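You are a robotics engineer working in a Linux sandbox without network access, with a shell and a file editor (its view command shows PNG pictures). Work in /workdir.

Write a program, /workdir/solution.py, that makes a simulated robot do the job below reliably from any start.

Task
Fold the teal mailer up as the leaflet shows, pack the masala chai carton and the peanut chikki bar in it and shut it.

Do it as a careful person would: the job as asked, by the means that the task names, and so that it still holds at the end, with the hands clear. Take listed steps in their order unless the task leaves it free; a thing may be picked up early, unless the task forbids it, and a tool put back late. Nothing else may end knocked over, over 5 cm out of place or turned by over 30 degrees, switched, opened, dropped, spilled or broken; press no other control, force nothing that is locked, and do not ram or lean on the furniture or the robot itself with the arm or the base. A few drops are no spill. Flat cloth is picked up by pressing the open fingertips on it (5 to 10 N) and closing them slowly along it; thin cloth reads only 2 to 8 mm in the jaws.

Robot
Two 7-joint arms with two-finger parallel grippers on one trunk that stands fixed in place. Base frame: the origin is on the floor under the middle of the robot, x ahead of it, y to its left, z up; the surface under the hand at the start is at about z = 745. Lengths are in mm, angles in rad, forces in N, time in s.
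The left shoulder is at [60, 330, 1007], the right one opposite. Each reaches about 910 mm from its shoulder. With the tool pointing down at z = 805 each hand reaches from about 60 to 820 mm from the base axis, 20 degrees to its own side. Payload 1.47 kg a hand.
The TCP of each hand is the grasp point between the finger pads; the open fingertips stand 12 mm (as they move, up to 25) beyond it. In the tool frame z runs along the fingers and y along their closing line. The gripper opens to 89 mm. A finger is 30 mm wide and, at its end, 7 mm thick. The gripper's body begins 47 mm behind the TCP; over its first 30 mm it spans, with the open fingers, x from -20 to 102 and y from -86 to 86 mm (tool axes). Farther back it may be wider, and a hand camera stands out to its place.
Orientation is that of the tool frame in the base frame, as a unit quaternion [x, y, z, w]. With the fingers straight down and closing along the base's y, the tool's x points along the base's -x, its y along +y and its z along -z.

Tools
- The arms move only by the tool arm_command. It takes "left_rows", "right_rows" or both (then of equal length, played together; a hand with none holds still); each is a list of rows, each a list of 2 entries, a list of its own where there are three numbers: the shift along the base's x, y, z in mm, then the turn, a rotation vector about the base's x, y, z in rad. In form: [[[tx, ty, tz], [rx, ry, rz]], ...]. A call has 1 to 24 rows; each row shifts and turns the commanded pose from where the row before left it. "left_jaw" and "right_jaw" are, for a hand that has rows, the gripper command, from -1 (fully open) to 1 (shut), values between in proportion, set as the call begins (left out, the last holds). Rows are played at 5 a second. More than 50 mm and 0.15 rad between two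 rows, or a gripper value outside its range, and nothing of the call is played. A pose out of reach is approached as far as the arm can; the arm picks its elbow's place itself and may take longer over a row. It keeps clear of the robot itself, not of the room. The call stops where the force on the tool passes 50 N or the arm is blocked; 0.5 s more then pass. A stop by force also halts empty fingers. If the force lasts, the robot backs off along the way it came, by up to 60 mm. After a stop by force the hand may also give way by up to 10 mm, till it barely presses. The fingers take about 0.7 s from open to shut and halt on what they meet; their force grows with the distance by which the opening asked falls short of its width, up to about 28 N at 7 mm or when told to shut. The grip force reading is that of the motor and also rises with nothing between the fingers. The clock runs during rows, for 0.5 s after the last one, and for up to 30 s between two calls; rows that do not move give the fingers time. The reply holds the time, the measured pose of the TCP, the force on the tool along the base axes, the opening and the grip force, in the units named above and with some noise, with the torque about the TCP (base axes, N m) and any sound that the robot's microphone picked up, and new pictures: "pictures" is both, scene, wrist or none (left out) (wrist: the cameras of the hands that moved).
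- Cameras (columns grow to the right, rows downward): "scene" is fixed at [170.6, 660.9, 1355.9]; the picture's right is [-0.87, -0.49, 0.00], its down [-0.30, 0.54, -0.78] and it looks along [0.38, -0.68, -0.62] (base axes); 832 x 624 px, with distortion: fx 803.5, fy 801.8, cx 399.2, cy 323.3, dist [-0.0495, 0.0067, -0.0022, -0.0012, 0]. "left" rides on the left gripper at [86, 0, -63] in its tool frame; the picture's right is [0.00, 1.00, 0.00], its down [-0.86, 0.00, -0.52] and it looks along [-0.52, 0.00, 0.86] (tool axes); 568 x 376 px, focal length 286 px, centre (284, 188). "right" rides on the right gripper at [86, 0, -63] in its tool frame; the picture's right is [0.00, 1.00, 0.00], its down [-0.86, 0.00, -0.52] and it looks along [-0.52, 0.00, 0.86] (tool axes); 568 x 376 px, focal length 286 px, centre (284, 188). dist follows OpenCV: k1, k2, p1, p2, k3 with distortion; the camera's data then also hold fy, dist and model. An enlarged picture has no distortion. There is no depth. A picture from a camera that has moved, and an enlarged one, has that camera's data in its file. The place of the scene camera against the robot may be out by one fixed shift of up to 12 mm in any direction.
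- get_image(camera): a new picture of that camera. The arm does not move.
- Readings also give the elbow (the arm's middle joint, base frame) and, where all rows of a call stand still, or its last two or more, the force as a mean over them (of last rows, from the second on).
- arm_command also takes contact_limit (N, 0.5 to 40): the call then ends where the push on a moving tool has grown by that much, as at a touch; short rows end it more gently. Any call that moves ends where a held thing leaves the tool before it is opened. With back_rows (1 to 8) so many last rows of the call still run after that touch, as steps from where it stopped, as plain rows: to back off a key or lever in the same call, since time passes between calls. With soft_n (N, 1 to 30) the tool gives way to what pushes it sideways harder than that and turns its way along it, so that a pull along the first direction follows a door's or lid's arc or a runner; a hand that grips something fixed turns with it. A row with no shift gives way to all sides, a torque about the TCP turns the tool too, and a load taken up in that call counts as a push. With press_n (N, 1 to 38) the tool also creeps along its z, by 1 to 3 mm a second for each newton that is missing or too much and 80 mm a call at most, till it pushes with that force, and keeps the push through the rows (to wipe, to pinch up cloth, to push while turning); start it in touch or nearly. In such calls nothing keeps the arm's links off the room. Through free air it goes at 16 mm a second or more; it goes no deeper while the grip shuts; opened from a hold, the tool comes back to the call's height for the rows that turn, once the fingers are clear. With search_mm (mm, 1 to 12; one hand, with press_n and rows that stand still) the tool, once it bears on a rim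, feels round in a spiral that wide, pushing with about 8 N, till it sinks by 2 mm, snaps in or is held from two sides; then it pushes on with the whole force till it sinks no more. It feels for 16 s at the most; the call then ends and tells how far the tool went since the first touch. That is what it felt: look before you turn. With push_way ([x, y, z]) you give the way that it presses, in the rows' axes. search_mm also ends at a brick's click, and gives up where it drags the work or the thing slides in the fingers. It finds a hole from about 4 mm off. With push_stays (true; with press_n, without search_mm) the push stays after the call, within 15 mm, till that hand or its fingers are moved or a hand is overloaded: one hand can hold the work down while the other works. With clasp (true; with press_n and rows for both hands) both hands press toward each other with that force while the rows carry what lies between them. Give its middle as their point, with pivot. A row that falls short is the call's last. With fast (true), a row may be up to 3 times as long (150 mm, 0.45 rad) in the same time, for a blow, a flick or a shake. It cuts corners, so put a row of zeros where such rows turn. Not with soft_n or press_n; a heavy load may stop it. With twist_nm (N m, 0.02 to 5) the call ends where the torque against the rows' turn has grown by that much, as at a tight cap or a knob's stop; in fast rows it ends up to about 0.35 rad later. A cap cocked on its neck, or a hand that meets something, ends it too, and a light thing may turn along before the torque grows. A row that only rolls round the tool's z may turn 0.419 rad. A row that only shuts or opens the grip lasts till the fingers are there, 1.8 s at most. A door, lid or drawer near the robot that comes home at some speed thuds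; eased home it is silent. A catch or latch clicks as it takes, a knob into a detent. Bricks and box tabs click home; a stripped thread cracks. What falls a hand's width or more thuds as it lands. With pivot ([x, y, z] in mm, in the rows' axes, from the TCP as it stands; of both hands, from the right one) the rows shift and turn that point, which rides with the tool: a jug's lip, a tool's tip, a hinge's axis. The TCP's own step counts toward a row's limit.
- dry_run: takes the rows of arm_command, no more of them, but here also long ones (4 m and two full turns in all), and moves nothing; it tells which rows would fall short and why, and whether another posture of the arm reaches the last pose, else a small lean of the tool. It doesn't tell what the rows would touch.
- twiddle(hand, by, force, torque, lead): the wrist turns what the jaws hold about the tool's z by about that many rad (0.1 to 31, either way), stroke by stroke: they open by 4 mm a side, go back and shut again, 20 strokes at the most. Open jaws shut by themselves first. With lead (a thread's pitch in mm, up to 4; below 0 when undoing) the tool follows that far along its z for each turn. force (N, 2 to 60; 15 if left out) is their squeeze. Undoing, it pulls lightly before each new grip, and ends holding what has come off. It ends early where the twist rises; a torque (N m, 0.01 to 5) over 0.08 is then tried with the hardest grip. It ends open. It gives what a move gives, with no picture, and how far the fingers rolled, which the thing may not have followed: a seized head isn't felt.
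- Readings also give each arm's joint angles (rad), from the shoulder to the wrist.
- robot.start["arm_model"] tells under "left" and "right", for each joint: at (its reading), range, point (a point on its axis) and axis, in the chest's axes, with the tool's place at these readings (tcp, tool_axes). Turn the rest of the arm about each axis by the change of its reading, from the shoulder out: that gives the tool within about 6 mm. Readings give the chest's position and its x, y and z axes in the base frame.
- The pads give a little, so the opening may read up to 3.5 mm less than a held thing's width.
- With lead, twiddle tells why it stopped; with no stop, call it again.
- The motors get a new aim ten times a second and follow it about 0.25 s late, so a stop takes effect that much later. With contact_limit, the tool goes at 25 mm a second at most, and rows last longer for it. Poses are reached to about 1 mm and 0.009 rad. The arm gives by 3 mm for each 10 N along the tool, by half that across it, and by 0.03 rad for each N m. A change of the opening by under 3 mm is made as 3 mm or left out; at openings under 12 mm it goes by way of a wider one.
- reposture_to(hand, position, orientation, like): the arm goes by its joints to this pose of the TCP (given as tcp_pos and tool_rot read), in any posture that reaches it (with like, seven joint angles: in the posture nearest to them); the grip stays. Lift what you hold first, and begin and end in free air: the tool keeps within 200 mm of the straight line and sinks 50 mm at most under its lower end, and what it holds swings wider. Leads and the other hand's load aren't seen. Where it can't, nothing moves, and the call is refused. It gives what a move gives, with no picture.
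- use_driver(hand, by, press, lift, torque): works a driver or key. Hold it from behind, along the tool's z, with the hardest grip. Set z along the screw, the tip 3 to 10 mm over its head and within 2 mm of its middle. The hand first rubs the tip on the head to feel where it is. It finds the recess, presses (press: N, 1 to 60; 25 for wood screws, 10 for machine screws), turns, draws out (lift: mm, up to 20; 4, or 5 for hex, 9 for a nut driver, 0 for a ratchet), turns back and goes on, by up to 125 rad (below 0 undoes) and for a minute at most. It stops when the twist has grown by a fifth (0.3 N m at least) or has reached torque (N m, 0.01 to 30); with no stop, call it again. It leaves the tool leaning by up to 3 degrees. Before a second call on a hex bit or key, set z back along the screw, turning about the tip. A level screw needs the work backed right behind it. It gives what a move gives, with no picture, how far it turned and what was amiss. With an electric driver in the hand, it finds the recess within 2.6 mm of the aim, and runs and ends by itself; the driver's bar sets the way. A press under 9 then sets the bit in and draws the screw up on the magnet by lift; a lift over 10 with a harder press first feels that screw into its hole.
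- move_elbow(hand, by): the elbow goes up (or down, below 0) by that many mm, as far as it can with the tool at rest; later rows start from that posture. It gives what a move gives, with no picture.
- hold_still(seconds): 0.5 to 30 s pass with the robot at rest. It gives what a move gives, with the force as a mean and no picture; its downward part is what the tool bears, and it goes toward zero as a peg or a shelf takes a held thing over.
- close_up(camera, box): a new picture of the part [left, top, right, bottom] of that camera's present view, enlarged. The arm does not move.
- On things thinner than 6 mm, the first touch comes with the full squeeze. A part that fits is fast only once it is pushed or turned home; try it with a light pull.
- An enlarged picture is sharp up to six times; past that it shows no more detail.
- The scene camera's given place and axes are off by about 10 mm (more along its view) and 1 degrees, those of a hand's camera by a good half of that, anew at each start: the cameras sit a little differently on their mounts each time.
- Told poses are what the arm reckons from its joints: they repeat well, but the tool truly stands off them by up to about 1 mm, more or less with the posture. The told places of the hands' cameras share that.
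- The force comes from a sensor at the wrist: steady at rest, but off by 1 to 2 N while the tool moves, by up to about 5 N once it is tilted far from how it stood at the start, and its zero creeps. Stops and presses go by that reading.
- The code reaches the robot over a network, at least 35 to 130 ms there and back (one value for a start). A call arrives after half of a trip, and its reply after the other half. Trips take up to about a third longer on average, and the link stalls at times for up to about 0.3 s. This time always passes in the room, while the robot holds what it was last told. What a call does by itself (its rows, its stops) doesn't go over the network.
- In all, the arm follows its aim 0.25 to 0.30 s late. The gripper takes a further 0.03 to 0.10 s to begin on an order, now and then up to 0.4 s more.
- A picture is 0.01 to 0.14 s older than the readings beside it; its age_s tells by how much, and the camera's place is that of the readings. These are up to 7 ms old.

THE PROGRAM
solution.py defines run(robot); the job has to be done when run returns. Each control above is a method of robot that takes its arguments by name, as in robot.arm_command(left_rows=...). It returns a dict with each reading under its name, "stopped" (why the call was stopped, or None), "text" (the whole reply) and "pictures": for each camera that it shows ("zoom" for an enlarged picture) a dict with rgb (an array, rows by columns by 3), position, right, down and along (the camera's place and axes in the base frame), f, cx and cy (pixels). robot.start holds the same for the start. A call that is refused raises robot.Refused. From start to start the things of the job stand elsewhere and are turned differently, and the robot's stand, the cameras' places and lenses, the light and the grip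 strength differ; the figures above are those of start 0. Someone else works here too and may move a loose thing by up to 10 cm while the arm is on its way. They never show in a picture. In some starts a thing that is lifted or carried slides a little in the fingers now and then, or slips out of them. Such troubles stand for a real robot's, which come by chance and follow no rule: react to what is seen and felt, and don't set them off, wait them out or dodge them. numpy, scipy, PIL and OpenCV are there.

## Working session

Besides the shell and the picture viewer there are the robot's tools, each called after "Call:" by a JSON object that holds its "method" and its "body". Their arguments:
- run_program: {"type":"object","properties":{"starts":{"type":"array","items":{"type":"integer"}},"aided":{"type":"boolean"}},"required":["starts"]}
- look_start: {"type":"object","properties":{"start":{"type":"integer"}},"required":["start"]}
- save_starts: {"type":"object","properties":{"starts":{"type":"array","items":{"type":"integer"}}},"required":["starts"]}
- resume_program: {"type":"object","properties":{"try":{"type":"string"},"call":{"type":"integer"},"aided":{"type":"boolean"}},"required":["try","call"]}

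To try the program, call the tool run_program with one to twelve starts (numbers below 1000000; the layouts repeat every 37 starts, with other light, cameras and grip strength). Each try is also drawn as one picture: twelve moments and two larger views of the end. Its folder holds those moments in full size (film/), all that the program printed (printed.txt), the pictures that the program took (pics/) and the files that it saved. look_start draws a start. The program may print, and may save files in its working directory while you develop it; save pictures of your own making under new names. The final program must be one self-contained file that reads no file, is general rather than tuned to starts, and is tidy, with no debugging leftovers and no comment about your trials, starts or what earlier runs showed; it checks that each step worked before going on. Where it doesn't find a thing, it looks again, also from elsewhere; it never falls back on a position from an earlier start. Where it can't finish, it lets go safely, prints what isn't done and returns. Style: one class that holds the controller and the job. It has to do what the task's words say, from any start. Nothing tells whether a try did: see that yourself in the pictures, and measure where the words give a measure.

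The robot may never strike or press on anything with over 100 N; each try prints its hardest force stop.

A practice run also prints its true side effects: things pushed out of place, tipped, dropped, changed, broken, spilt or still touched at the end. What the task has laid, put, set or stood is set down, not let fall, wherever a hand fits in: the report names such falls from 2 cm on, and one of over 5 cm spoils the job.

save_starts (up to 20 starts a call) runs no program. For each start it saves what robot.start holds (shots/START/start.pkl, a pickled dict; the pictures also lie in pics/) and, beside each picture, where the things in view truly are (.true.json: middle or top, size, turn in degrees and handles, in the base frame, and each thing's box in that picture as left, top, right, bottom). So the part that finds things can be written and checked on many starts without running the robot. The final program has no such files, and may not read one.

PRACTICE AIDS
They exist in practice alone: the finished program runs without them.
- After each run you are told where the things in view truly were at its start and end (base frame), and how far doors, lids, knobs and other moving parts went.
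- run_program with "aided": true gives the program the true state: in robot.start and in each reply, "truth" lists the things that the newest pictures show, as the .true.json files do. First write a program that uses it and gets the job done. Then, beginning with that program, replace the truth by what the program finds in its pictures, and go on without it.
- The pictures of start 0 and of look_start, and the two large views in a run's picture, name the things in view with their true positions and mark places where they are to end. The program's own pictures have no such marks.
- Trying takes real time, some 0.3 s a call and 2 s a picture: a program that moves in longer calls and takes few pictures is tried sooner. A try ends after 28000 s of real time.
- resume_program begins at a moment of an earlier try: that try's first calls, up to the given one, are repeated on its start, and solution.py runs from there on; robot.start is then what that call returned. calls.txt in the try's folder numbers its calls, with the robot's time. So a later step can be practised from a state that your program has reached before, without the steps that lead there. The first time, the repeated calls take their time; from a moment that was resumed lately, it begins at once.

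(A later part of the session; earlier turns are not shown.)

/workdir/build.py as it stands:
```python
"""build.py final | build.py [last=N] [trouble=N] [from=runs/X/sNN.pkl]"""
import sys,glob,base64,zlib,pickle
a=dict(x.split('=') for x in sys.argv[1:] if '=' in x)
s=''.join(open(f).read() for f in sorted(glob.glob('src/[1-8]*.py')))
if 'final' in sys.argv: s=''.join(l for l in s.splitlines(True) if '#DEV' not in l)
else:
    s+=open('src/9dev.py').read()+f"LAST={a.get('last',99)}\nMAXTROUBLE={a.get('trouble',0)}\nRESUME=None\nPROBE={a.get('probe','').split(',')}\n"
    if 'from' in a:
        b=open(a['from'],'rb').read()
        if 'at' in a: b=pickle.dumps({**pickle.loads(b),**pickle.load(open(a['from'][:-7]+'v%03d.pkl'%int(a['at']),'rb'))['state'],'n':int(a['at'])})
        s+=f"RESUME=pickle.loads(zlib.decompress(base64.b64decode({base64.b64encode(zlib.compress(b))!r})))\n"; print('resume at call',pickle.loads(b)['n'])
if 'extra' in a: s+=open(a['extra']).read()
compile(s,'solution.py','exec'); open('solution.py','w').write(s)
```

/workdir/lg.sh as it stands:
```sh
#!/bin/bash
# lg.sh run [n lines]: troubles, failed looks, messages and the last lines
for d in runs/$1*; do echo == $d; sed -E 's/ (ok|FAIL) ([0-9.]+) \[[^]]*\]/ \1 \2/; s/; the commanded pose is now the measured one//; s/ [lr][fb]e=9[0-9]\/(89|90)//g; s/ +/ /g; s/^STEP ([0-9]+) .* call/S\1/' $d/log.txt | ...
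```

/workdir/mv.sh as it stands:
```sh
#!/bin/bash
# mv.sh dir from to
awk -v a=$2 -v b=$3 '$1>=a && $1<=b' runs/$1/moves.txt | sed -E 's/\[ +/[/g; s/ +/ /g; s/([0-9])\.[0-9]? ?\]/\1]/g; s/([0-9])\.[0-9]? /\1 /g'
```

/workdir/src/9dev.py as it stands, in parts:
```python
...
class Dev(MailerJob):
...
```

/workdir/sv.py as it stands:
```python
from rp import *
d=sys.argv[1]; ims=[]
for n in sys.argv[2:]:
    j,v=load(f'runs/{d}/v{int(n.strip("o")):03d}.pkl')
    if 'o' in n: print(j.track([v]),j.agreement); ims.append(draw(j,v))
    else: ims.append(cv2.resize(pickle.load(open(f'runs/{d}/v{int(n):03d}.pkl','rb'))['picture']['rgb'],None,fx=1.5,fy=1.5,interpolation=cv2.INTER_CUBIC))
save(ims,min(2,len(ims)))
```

```bash
cd /workdir && ./mv.sh 065_start21 93 110; grep -E "^(81|9[3-9]) " runs/065_start21/q.txt; for s in 3 5 6 14 27; do n=$(grep -m1 "fold_ear 937" runs/065_start$s/moves.txt | cut -d' ' -f1); ./mv.sh 065_start$s $((n-1)) $n; grep "^$n " runs/065_start$s/q.txt; done; sed -i 's/fx=1.5,fy=1.5/fx=1,fy=1/; s/draw(j,v))/draw(j,v,1))/' sv.py; python3 sv.py 065_start21 79 94 97 103
```

```text
93 173 repose 329 r[25 -13 8] F[3 -0 30] w0 l[137 -67 234] F[0 -0 -0] w0.0
95 176 park 743 r[25 -14 8] F[3 -0 30] w0 l[174 9 235] F[0 -0 -0] w0.0
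96 181 repose 329 r[25 -14 8] F[2 -0 29] w0 l[174 9 234] F[0 0 0] w0.0
98 184 hold 797 r[22 -14 8] F[3 -0 30] w0 l[24 -8 14] F[0 0 0] w0.0
99 186 hold 799 r[22 -14 8] F[2 0 29] w0 l[25 -10 9] F[0 -5 32] w0.0
100 188 release 836 r[41 -21 74] F[-0 -0 0] w0 l[25 -9 9] F[0 -6 33] w0.0
101 191 park 743 r[136 -66 234] F[-0 -0 -0] w0 l[25 -9 9] F[0 -5 30] w0.0
102 196 repose 329 r[136 -67 234] F[-0 -0 0] w0 l[25 -9 9] F[0 -5 30] w0.0
104 201 fold_ear 935 r[131 100 30] F[0 -0 0] w0 l[25 -9 9] F[0 -5 30] w0.0
105 207 fold_ear 937 r[58 30 9] F[-0 -1 0] w0 l[25 -8 9] F[0 -4 30] w0.0
106 210 fold_ear 937 r[58 30 9] F[0 -0 0] w0 l[25 -8 9] F[0 -4 30] w0.0
107 213 fold_ear 938 r[151 -5 85] F[-0 -0 0] w0 l[25 -8 9] F[0 -4 30] w0.0
108 215 park 743 r[138 -66 236] F[-0 -0 0] w0 l[25 -8 9] F[0 -4 30] w0.0
109 218 repose 329 r[136 -67 235] F[-0 -0 0] w0 l[25 -8 9] F[0 -4 30] w0.0
81 fold_ear 937 [0.5 0.6 0.2 1.9 0.7 0.5 1.5] [ 234. -229. 1226.] [ 2.3 -0.8 -2.   2.2 -1.1  0.6 -2. ] [ 242.  466. 1200.]
93 repose 329 [0.5 0.6 0.2 1.9 0.7 0.5 1.5] [ 234. -229. 1226.] [ 0.3 -0.4 -0.   2.4 -0.1  1.  -2.5] [ -13.  355. 1294.]
95 park 743 [0.5 0.6 0.2 1.9 0.7 0.5 1.5] [ 234. -229. 1226.] [ 0.3 -0.1 -0.4  2.1  0.6  1.2 -2.7] [  98.  342. 1302.]
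96 repose 329 [0.5 0.6 0.2 1.9 0.7 0.5 1.5] [ 234. -229. 1226.] [ 0.2 -0.  -0.3  2.1  0.6  1.2  1.2] [  98.  341. 1302.]
98 hold 797 [0.5 0.6 0.2 1.9 0.7 0.5 1.5] [ 234. -229. 1226.] [ 0.4  0.3 -0.   2.3  0.9  0.6  1.2] [ 197.  282. 1267.]
99 hold 799 [0.5 0.6 0.2 1.9 0.7 0.5 1.5] [ 235. -229. 1226.] [ 0.3  0.3 -0.   2.3  0.9  0.5  1.1] [ 198.  282. 1266.]
87 159 fold_ear 935 r[24 -11 8] F[1 -4 31] w0 l[130 100 28] F[-0 -0 0] w0.0
88 164 fold_ear 937 r[24 -11 8] F[0 -5 31] w0 l[57 29 9] F[-0 -1 -0] w0.0
88 fold_ear 937 [0.6 0.5 0.2 2.  0.7 0.4 1.5] [ 213. -220. 1237.] [ 2.  -0.6 -1.9  2.5 -1.1  0.5 -1.8] [ 182.  463. 1244.]
87 155 fold_ear 935 r[27 -9 8] F[-0 -5 31] w0 l[132 100 29] F[0 -0 -0] w0.0
88 161 fold_ear 937 r[30 -6 8] F[3 -1 29] w0 l[59 30 9] F[-0 -0 -0] w0.0
88 fold_ear 937 [0.3 0.4 0.2 2.3 0.8 0.5 1.2] [ 200. -271. 1263.] [ 2.9 -0.4 -2.4  2.4 -0.6  0.3 -2. ] [ 211.  331. 1263.]
86 156 fold_ear 935 r[130 100 29] F[-0 -0 -0] w0 l[26 -10 9] F[-1 -4 30] w0.0
87 161 fold_ear 937 r[56 30 9] F[0 -0 0] w0 l[29 -8 9] F[-4 -2 30] w0.0
87 fold_ear 937 [ 1.9 -0.8 -1.8  2.5 -1.3  0.7 -2. ] [ 189. -524. 1192.] [0.6 0.5 0.2 2.  0.7 0.4 1.6] [ 216.  215. 1233.]
89 163 fold_ear 935 r[130 100 30] F[0 0 0] w0 l[23 -10 9] F[-1 -3 31] w0.0
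90 169 fold_ear 937 r[58 30 9] F[0 -0 0] w0 l[25 -8 9] F[-2 -3 30] w0.0
90 fold_ear 937 [ 2.2 -0.8 -1.9  2.3 -1.2  0.7 -2. ] [ 232. -485. 1194.] [0.5 0.6 0.2 1.9 0.6 0.5 1.5] [ 239.  220. 1218.]
141 250 fold_ear 935 r[24 -10 8] F[-0 -7 32] w0 l[130 100 30] F[-1 0 -0] w0.0
142 256 fold_ear 937 r[25 -9 9] F[1 -5 31] w0 l[57 29 9] F[-1 -0 -0] w0.0
142 fold_ear 937 [0.3 0.3 0.3 2.3 0.8 0.5 1.2] [ 193. -269. 1266.] [ 3.  -0.3 -2.5  2.5 -0.5  0.2 -2. ] [ 186.  315. 1276.]
```

View /workdir/v/a.png

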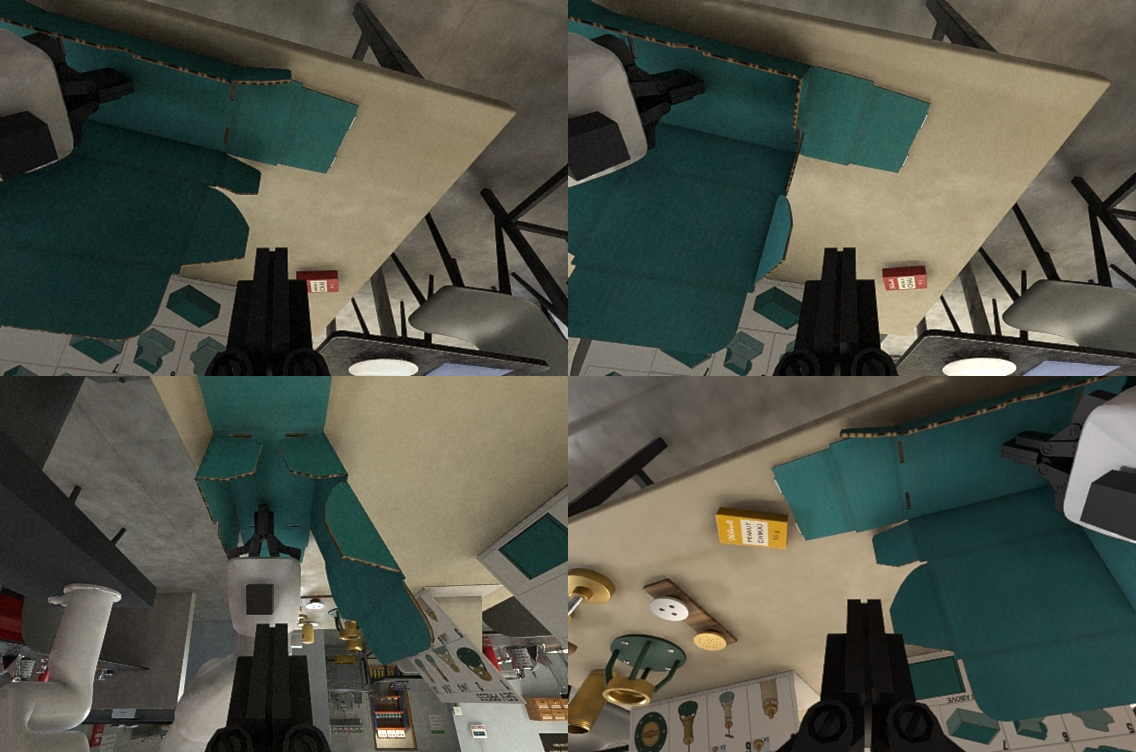

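```bash
cd /workdir && grep -cE " [lr]w=0/" runs/065_*/log.txt; cat > x2.py <<'E'
_path = Dev.path
def path(self, g, *w, **k):
    def one(p, **k): return _path(self, g, p, **k)
    if sys._getframe(1).f_code.co_name == 'fold_ear' and len(w) > 5:
        d = k.pop('dwell', 0)
        for p in w: one(p, **k)
    else: return _path(self, g, *w, **k)
Dev.path = path
E
python3 build.py trouble=0 last=5 from=runs/065_start21/s05.pkl at=79 probe=one extra=x2.py; python3 sv.py 065_start21 86 87
```

```text
runs/065_start14/log.txt:0
runs/065_start21/log.txt:34
runs/065_start27/log.txt:0
runs/065_start3/log.txt:0
runs/065_start5/log.txt:0
runs/065_start6/log.txt:1
resume at call 79
```

Call:
{"method": "resume_program", "body": {"try": "065_start21", "call": 79, "aided": true}}

```text
start 21: the program ran to its end; ended at 162 s after 38 calls; force stops 0; side effects: gift box is still touched; picture: runs/066_start21/film.png
truly, at the start (base frame, mm): teal mailer middle [548.0, 174.0, 746.0], turned -65.0 degrees; masala chai carton middle [781.0, 437.0, 755.0], turned -151.0 degrees; teal mailer inside top [552.0, 176.0, 748.0], turned -65.0 degrees; peanut chikki bar middle [543.0, -177.0, 753.0], turned 159.0 degrees; teal mailer left inner wall middle [467.0, 351.0, 746.0], turned to 0.0 degrees (shut 90.0, open 0.0); teal mailer left wall top middle [482.0, 319.0, 746.0], turned to 0.0 degrees (shut 90.0, open 0.0); teal mailer left outer wall middle [496.0, 288.0, 746.0], turned to -0.0 degrees (shut 90.0, open 0.0); teal mailer left front ear middle [422.0, 243.0, 746.0], turned to -0.0 degrees (shut 90.0, open 0.0); teal mailer left back ear middle [579.0, 315.0, 746.0], turned to 0.0 degrees (shut 90.0, open 0.0); teal mailer right front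 ear middle [517.0, 33.0, 746.0], turned to -0.0 degrees (shut 90.0, open 0.0); teal mailer left lid wing middle [663.0, 342.0, 746.0], turned to 0.0 degrees (shut 90.0, open 0.0); teal mailer front wall middle [468.0, 138.0, 746.0], turned to 0.0 degrees (shut 90.0, open 0.0); teal mailer back wall middle [628.0, 211.0, 746.0], turned to -0.0 degrees (shut 90.0, open 0.0); teal mailer right wall top middle [615.0, 29.0, 746.0], turned to 0.0 degrees (shut 90.0, open 0.0); teal mailer right inner wall middle [629.0, -3.0, 746.0], turned to 0.0 degrees (shut 90.0, open 0.0); teal mailer right outer wall middle [600.0, 60.0, 746.0], turned to -0.0 degrees (shut 90.0, open 0.0)
truly, at the end (base frame, mm): teal mailer middle [507.0, 100.0, 746.0], turned -82.0 degrees; masala chai carton middle [781.0, 437.0, 755.0], turned -151.0 degrees; teal mailer inside top [511.0, 100.0, 748.0], turned -82.0 degrees; peanut chikki bar middle [543.0, -177.0, 753.0], turned 159.0 degrees; teal mailer front wall middle [446.0, 91.0, 777.0], turned to 80.8 degrees (shut 90.0, open 0.0); teal mailer back wall middle [569.0, 109.0, 778.0], turned to 79.2 degrees (shut 90.0, open 0.0); teal mailer right outer wall middle [524.0, -24.0, 747.0], turned to 0.0 degrees (shut 90.0, open 0.0); teal mailer right front ear middle [457.0, -23.0, 775.0], turned to -11.8 degrees (shut 90.0, open 0.0); teal mailer right back ear middle [592.0, -3.0, 775.0], turned to -17.8 degrees (shut 90.0, open 0.0); teal mailer right wall top middle [529.0, -58.0, 747.0], turned to -0.1 degrees (shut 90.0, open 0.0); teal mailer lid middle [584.0, 111.0, 862.0], turned to 0.6 degrees (shut 90.0, open 0.0); teal mailer left back ear middle [531.0, 195.0, 781.0], turned to 88.0 degrees (shut 90.0, open 0.0); teal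 mailer right lid wing middle [599.0, 7.0, 863.0], turned to 0.3 degrees (shut 90.0, open 0.0); teal mailer left front ear middle [425.0, 204.0, 775.0], turned to -11.8 degrees (shut 90.0, open 0.0); teal mailer right inner wall middle [534.0, -92.0, 747.0], turned to 0.2 degrees (shut 90.0, open 0.0); teal mailer left outer wall middle [489.0, 224.0, 746.0], turned to -0.0 degrees (shut 90.0, open 0.0)
truly, parts that move: teal mailer left inner wall turns from 90 (shut) to 0 (open) degrees: 0 at the start, 0 to 0.2 on the way, 0.1 at the end; teal mailer left wall top turns from 90 (shut) to 0 (open) degrees: 0 at the start, 0 to 0.3 on the way, 0.3 at the end; teal mailer left outer wall turns from 90 (shut) to 0 (open) degrees: -0 at the start, -0 to 1.7 on the way, -0 at the end; teal mailer left front ear turns from 90 (shut) to 0 (open) degrees: -0 at the start, -27.9 to -0 on the way, -11.8 at the end; teal mailer left back ear turns from 90 (shut) to 0 (open) degrees: 0 at the start, -40.7 to 169 on the way, 88 at the end; teal mailer right front ear turns from 90 (shut) to 0 (open) degrees: -0 at the start, -27.9 to -0 on the way, -11.8 at the end; teal mailer left lid wing turns from 90 (shut) to 0 (open) degrees: 0 at the start, 0 to 3.8 on the way, 1 at the end; teal mailer front wall turns from 90 (shut) to 0 (open) degrees: 0 at the start, 0 to 147 on the way, 80.8 at the end
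stopped at step 6
```

```bash
cd /workdir && ./lg.sh 066 50 | sed -E 's/\[[^]]*\] err \[[^]]*\]//'; ./mv.sh 066_start21 0 200
```

```text
== runs/066_start21
S5 S5 79 t 139.5
S5  look 80 l ok 0.81  F=87/81 B=90/88 lbe=-8/-18
S5  probe 82 ('one', 1373) 0 F=81.0 B=90.4 rfe=-11.8 rbe=-17.8 lfe=-11.8 lbe=18.9
S5  probe 86 ('one', 1373) 0 F=80.9 B=93.7 rfe=-11.8 rbe=-17.8 lfe=-11.8 lbe=39.9
S5  probe 90 ('one', 1373) 0 F=80.9 B=92.7 rfe=-11.8 rbe=-17.8 lfe=-11.8 lbe=58.3
S5  probe 94 ('one', 1373) 0 F=80.9 B=92.0 rfe=-11.8 rbe=-17.8 lfe=-11.8 lbe=69.8
S5  probe 98 ('one', 1373) 0 F=80.9 B=90.9 rfe=-11.8 rbe=-17.8 lfe=-11.8 lbe=91.8
S5  probe 102 ('one', 1373) 0 F=80.9 B=87.6 rfe=-11.8 rbe=-17.8 lfe=-11.8 lbe=120.8
S5  probe 106 ('one', 1373) 0 F=80.8 B=84.1 rfe=-11.8 rbe=-17.8 lfe=-11.8 lbe=147.5
S5  probe 110 ('one', 1373) 0 F=80.8 B=79.2 rfe=-11.8 rbe=-17.8 lfe=-11.8 lbe=168.8
S5  look 117 l ok 0.84  F=87/81 B=80/79 lbe=91/88
S6 S6 117 t 161.6
81 143 fold_ear 935 r[24 -13 9] F[1 -4 31] w0 l[130 100 30] F[0 -0 -0] w0.0
82 144 one 1373 r[24 -13 8] F[1 -5 31] w0 l[130 60 29] F[0 0 0] w0.0
86 146 one 1373 r[25 -14 8] F[2 -6 32] w0 l[128 37 27] F[-0 3 1] w0.0
90 147 one 1373 r[25 -14 8] F[1 -6 31] w0 l[121 24 21] F[-0 1 0] w0.0
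94 149 one 1373 r[25 -13 8] F[1 -6 32] w0 l[113 16 19] F[-0 0 0] w0.0
98 150 one 1373 r[25 -13 8] F[1 -6 32] w0 l[96 8 15] F[-0 0 -0] w0.0
102 152 one 1373 r[25 -13 8] F[2 -6 32] w0 l[79 8 12] F[-0 -0 0] w0.0
106 154 one 1373 r[25 -13 8] F[1 -6 31] w0 l[66 17 10] F[-0 -0 -0] w0.0
110 155 one 1373 r[25 -13 8] F[1 -5 31] w0 l[57 30 9] F[0 -0 -0] w0.0
114 158 fold_ear 938 r[25 -13 8] F[1 -6 32] w0 l[149 -5 85] F[0 -0 -0] w0.0
115 159 park 743 r[25 -13 8] F[1 -5 31] w0 l[136 -67 235] F[0 -0 0] w0.0
116 161 repose 329 r[25 -13 9] F[1 -6 32] w0 l[137 -67 235] F[0 -0 0] w0.0
```

```bash
cd /workdir && wc -l src/*.py && cat src/1head.py src/2motion.py
```

```text
  204 src/1head.py
  128 src/2motion.py
  188 src/3vision.py
   85 src/4things.py
  122 src/5arrange.py
  370 src/6fold.py
  122 src/7pack.py
   70 src/8job.py
   76 src/9dev.py
 1365 total
"""Fold a roll-end tuck-top mailer, pack two things in it and shut it.

One hand holds the card while the other folds it. A hand is named by its sign g
(+1 right, -1 left). Waypoints are written for the right hand in the mailer's frame
(origin under the middle of its floor, X to the right, Y toward the lid) and are
mirrored for the left one. A hand's pose is [x, y, z, azimuth of its camera, lean
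toward x, lean toward y]. Lengths are in mm, angles in degrees, forces in N.
"""
import re

import cv2
import numpy as np
from scipy.ndimage import distance_transform_edt
from scipy.optimize import minimize
from scipy.spatial.transform import Rotation

HAND = {1: "right", -1: "left"}
TABLE_Z = 745.0
FULL_OPEN = 88.9
UP = np.array([0.0, 0.0, 1.0])
STILL = (np.zeros(3), np.zeros(3))

# Spots on the shut fingertips (tool x, y): away from the camera, toward it, outer face.
HEEL, TOE, PAD = (-14.7, 0), (14.7, 0), (0, 4)

# Where a hand presses the mailer to the table: place, play, azimuth, outward lean, fingertip spot, force.
HOLDS = {
    "blank": ((30, 30, 3), 14, 90, 33, PAD, 20),
    "back wall": ((70, 88, 3), 12, 90, 33, PAD, 22),
    "side wall": ((162, 10, 3), 20, 90, 33, PAD, 30),
    "floor": ((38, -9, 3), 12, 0, 26, TOE, 28),
    "rim": ((87, -20, 68), 5, 0, 15, HEEL, 22),
}

# Width, length and height of what is packed, and its place along the mailer's X.
GOODS = {"masala chai carton": ((50, 80, 20), -24), "peanut chikki bar": ((42, 80, 17), 35)}

HALF_CARD = 1.4
BLANK_MIDDLE = 60j
EASY_PLACE = 480 + 0j
FINGER_CREEP = 0.12  # share of its way by which a finger that drags card creeps over it
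FLAP_LEAN = 55
TABLE_CELL = 2.5
TABLE_GRID = np.arange(100, 1150, TABLE_CELL)[:, None] + 1j * np.arange(-750, 750, TABLE_CELL)


def mirrored(half):
    return half + [(-x, y) for x, y in half[::-1]]


def blank_panels():
    """Each panel of the flat blank: its parent, a point and the axis of its crease, its outline."""
    ear = [(90, 59.5), (141.5, 59.5), (141.5, 101), (117, 115), (90, 117.5)]
    panels = {
        "floor": (None, None, None, mirrored([(93.4, -56.5), (93.4, 56.5)])),
        "front": ("floor", (0, -56.5), (-1, 0), mirrored([(90, -56.5), (90, -119.5), (11, -119.5), (6, -110)])),
        "back": ("floor", (0, 56.5), (1, 0), mirrored([(90, 56.5), (90, 119.8)])),
        "lid": ("back", (0, 119.8), (1, 0), mirrored([(82.3, 119.8), (82.3, 229.4)])),
        "flap": ("lid", (0, 229.4), (1, 0),
                 mirrored([(76.5, 229.4), (76.5, 265), (73.8, 275), (66.5, 282.3), (56.5, 285)])),
    }
    for g in HAND:
        sided = {
            "front ear": ("front", 90, [(x, -y) for x, y in ear]),
            "back ear": ("back", 90, ear),
            "outer": ("floor", 93.4, [(93.4, -56.5), (156.3, -56.5), (156.3, 56.5), (93.4, 56.5)]),
            "top": (("outer", g), 156.3, [(156.3, -53), (163.1, -53), (163.1, 53), (156.3, 53)]),
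            "inner": (("top", g), 163.1, [(163.1, -52.5), (223.5, -50.5), (223.5, 50.5), (163.1, 52.5)]),
            "wing": ("lid", 82.3, [(82.3, 122.5), (92, 123.3), (102, 130), (112, 138), (124, 151),
                                   (135.5, 169.5), (135.5, 203.5), (82.3, 222.5)]),
        }
        for name, (parent, crease, outline) in sided.items():
            panels[name, g] = (parent, (g * crease, 0), (0, -g), [(g * x, y) for x, y in outline])
    return panels


PANELS = blank_panels()


def vec(*values):
    return np.array(values, float)


def sind(a):
    return np.sin(np.radians(a))


def cosd(a):
    return np.cos(np.radians(a))


def cis(a):
    return np.exp(1j * np.radians(a))


def wrap(a):
    return (a + 180) % 360 - 180


def turn(x, y, z):
    """Rotation matrix of a rotation vector in degrees."""
    return cv2.Rodrigues(np.radians(vec(x, y, z)))[0]


def raised(places, z):
    """Points in space from places in the plane, given as complex numbers."""
    return np.stack(np.broadcast_arrays(np.real(places), np.imag(places), z), -1)


def tool_axes(azimuth, lean_x, lean_y):
    return turn(-lean_y, lean_x, 0) @ turn(0, 0, azimuth) @ np.diag([1.0, -1, -1])


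def tool_angles(axes, near):
    """Azimuth and lean of a tool with these axes; of all equal azimuths the one next to near."""
    up = -axes[:, 2]
    slant = np.hypot(*up[:2])
    lean = up[:2] / max(slant, 1e-9) * np.degrees(np.arctan2(slant, up[2]))
    x = turn(-lean[1], lean[0], 0).T @ axes[:, 0]
    return np.r_[near + wrap(np.degrees(np.arctan2(x[1], x[0])) - near), lean]


def tip_length(opening):
    """How far the fingertips stand beyond the TCP; the fingers swing on links of 55 mm."""
    return np.sqrt(55 ** 2 - (opening / 2 - 9) ** 2) - 29.9


def on_wall(end, angle, up, x):
    """Point on the outside of the front (end -1) or back (end +1) wall."""
    return vec(x, end * (56.5 + up * cosd(angle) + HALF_CARD * sind(angle)),
               HALF_CARD + up * sind(angle) - HALF_CARD * cosd(angle))


def on_lid(lid, along, flap=0, beyond=0, off=HALF_CARD):
    """Y and z of a point on the outside of the lid or, beyond its end, of the tuck flap."""
    return vec(56.5 - along * sind(lid) - beyond * sind(lid + flap) + off * cosd(lid + flap),
               64.7 + along * cosd(lid) + beyond * cosd(lid + flap) + off * sind(lid + flap))


def on_flap(lid, flap, beyond, off=HALF_CARD):
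    return on_lid(lid, 109.6, flap, beyond, off)


def footprint(name, spot):
    """The corners of one of the goods that lies at x, y and turn."""
    width, length, _ = GOODS[name][0]
    return complex(*spot[:2]) + cis(spot[2]) * (vec(-1, 1, 1, -1) * width + 1j * vec(-1, -1, 1, 1) * length) / 2


def rim_points(outline, spacing):
    """Evenly spread points on an outline and their outward normals, as complex numbers."""
    corners = np.array([complex(*p) for p in outline])
    sides = np.roll(corners, -1) - corners
    outward = -1j * np.sign((corners.conj() * sides).imag.sum())
    points = []
    for corner, side in zip(corners, sides):
        count = max(1, round(abs(side) / spacing))
        points += [(corner + side * (i + 0.5) / count, outward * side / abs(side)) for i in range(count)]
    return np.array(points).T


def both_faces(places):
    return np.vstack([raised(places, 0), raised(places, 2 * HALF_CARD)])


def sample(image, pixels):
    """Values of an image at a table of pixels; zero outside it."""
    return cv2.remap(image, np.clip(pixels, -9, 9999).astype(np.float32), None, cv2.INTER_LINEAR)


def grid_pixels(places):
    cells = (places - TABLE_GRID[0, 0]) / TABLE_CELL
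    return np.stack([cells.imag, cells.real], -1)


def on_grid(image, places):
    """Values of a map of the table at these places."""
    return sample(image, grid_pixels(np.atleast_2d(places)))


RIMS = {name: rim_points(panel[3], 6) for name, panel in PANELS.items()}
CORNERS = {name: both_faces(np.array([complex(*p) for p in panel[3]])) for name, panel in PANELS.items()}


class MailerJob:
    """The controller and the job."""

    def __init__(self, robot):
        self.robot = robot
        self.reading = dict(robot.start)
        self.arm_model = robot.start["arm_model"]
        self.place = vec(0, 0, -90)  # x, y and turn of the mailer
        self.folds = {name: 0.0 for name in PANELS}
        self.mount = {g: np.zeros(6) for g in HAND}  # shift and turn of each camera on its mount
        self.opening = {g: self.read(g, "opening") for g in HAND}
        self.aim = {g: self.measured(g) for g in HAND}
        self.aim_unsure = {g: False for g in HAND}
        self.holds = {}  # for a hand that holds the mailer: "pinch" or one of HOLDS
        self.goods = {}  # where the things to pack were last seen
        self.edge = None  # a point on the table's near edge, and the heading into the table
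        self.room = None  # map of how far it is to anything but bare table
        self.clicks = 0
        self.in_work = []  # the folds that the present step may change

    # ------------------------------------------------------------------ readings

    def note(self, reply):
        self.reading.update(reply)
        self.clicks += sum(line.count("click") for line in reply["text"].split("\n") if line.startswith("heard"))

    def read(self, g, name):
        return np.array(self.reading[f"{HAND[g]}_{name}"], float)

    def measured(self, g):
        """The hand's pose; its azimuth is counted on through the range of the last joint."""
        tcp, axes = self.read(g, "tcp_pos"), Rotation.from_quat(self.read(g, "tool_rot")).as_matrix()
        forearm = tcp - 200 * axes[:, 2] - self.read(g, "elbow")
        near = np.degrees(np.arctan2(forearm[1], forearm[0]) - g * self.read(g, "joint angles")[6])
        return np.r_[tcp, tool_angles(axes, near)]

    def on_hand(self, g, x=0, y=0, back=0):
        """A point given in tool axes from between the fingertips, in the base frame."""
        pose = self.measured(g)
        return pose[:3] + tool_axes(*pose[3:]) @ vec(x, y, tip_length(max(0, self.read(g, "opening"))) - back)

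    def tip(self, g, spot=(0, 0)):
        """Where a spot of the fingertips is, in the terms of that hand's waypoints."""
        return self.to_mailer(self.on_hand(g, spot[0], g * spot[1])) * (g, 1, 1)

    @staticmethod
    def require(condition, otherwise):
        if not condition:
            raise RuntimeError(otherwise)

    # ------------------------------------------------------------------ moving

    def pose(self, g, tip, azimuth, lean=(0, 0), spot=(0, 0), pitch=0, opening=None):
        """The pose for a waypoint; with pitch, the hand is then turned about the mailer's X."""
        heading = (azimuth if g > 0 else 180 - azimuth) + wrap(self.place[2] + 90) - 90
        axes = tool_axes(heading - self.place[2], g * lean[0], lean[1])
        axes = turn(0, 0, self.place[2]) @ turn(pitch, 0, 0) @ axes
        length = tip_length(self.opening[g] if opening is None else opening)
        tcp = self.to_base(vec(*tip) * (g, 1, 1)) - axes @ vec(spot[0], g * spot[1], length)
        return np.r_[tcp, tool_angles(axes, heading)]

    def send(self, rows, jaws=None, **options):
        """One call of arm_command. Tells why it ended early, if that was a touch or a lost hold."""
        for g, opening in (jaws or {}).items():
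            options[f"{HAND[g]}_jaw"] = float(np.clip(1 - 2 * opening / FULL_OPEN, -1, 1))
            self.opening[g] = opening
        for g, steps in rows.items():
            options[f"{HAND[g]}_rows"] = np.array(steps).tolist()
        self.note(self.robot.arm_command(**options))
        stopped, text = self.reading["stopped"], self.reading["text"]
        if stopped or "press_n" in options or "now the measured one" in text or "out of reach" in text:
            for g in rows:
                self.aim[g], self.aim_unsure[g] = self.measured(g), True
        self.require(not re.search("would meet|passed its limit|blocked", text), f"the arm was stopped ({stopped})")
        return stopped

    def move(self, paths, step=45, turn_step=8, dwell=0, carrying=False, **options):
        """Lead the hands through their lists of poses, in step with each other."""
        for g in paths:
            if self.aim_unsure[g] and np.linalg.norm(self.read(g, "wrist_force")) < 1.2:
                self.aim[g], self.aim_unsure[g] = self.measured(g), False
        length = max(map(len, paths.values()))
        goals = [np.array([poses[min(i, len(poses) - 1)] for poses in paths.values()]) for i in range(length + dwell)]
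        while goals:
            track = [np.array([self.aim[g] for g in paths])]
            for goal in goals:
                way = (goal - track[-1]).reshape(-1, 2, 3)
                count = (np.linalg.norm(way, axis=2) / (step, turn_step)).max()
                track += list(np.linspace(track[-1], goal, max(1, int(np.ceil(count - 1e-6))) + 1)[1:])
            part = np.array(track[:25])
            rows = {}
            for g, poses in zip(paths, part.swapaxes(0, 1)):
                rows[g] = [(b[:3] - a[:3], Rotation.from_matrix(tool_axes(*b[3:]) @ tool_axes(*a[3:]).T).as_rotvec())
                           for a, b in zip(poses, poses[1:])]
                self.aim[g] = poses[-1]
            stopped = self.send(rows, **options)
            if stopped and (carrying or "held thing" not in stopped):
                return stopped
            row = re.search(r"stopped in row (\d+)", self.reading["text"])
            goals = track[int(row[1]):] if stopped and row else track[25:]
        return None

    def path(self, g, *waypoints, opening=None, **options):
        if opening is not None:
            options["jaws"] = {g: opening}
        return self.move({g: [self.pose(g, *point, opening=opening) for point in waypoints]}, **options)

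    def shift(self, g, *offsets, **options):
        """Move by offsets in the base frame, each counted from the present aim."""
        return self.move({g: [self.aim[g] + np.r_[offset, 0, 0, 0] for offset in offsets]}, **options)

    def jaw(self, g, opening, rows=2):
        self.send({g: [STILL] * rows}, {g: opening})

    def press(self, g, newtons, rows, way=-UP, **options):
        self.send({g: [STILL] * rows}, press_n=newtons, push_way=(way / np.linalg.norm(way)).tolist(), **options)

    def kinematics(self, g, joints):
        """The TCP, the tool's axes and the Jacobian (turns weighed by 200 mm) at these joint angles."""
        model = self.arm_model[HAND[g]]
        axes, origin, hinges = np.eye(3), np.zeros(3), []
        for point, axis, change in zip(model["point"], model["axis"], np.degrees(joints - model["at"])):
            point, axis = axes @ point + origin, axes @ axis
            hinges.append((point, axis))
            spin = turn(*axis * change)
            axes, origin = spin @ axes, spin @ (origin - point) + point
        tcp, (points, directions) = axes @ model["tcp"] + origin, np.swapaxes(hinges, 0, 1)
        jacobian = np.c_[np.cross(directions, tcp - points), 200 * directions].T
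        return tcp + self.reading["chest position"], axes @ np.transpose(model["tool_axes"]), jacobian

    def shoulder(self, g):
        return complex(*self.arm_model[HAND[g]]["point"][0][:2])

    def repose(self, g, pose):
        """Go to a pose in free air with the elbow up, over the line from the shoulder to the wrist."""
        heading = np.angle(complex(*pose[:2]) - self.shoulder(g))
        joints = vec(g * heading, 0, 0, 1.7, 0, 1.4, g * (heading - np.radians(pose[3])))
        for _ in range(40):
            tcp, axes, jacobian = self.kinematics(g, joints)
            miss = np.r_[pose[:3] - tcp, 200 * Rotation.from_matrix(tool_axes(*pose[3:]) @ axes.T).as_rotvec()]
            jacobian[:, 2] = 0
            change = jacobian.T @ np.linalg.solve(jacobian @ jacobian.T + 25 * np.eye(6), miss)
            joints += change * 0.4 / max(0.4, abs(change).max())
        joints = np.clip(joints, *np.transpose(self.arm_model[HAND[g]]["range"]))
        self.note(self.robot.reposture_to(hand=HAND[g], position=pose[:3].tolist(), like=joints.tolist(),
                                          orientation=Rotation.from_matrix(tool_axes(*pose[3:])).as_quat().tolist()))
        self.aim[g], self.aim_unsure[g] = self.measured(g), True
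```

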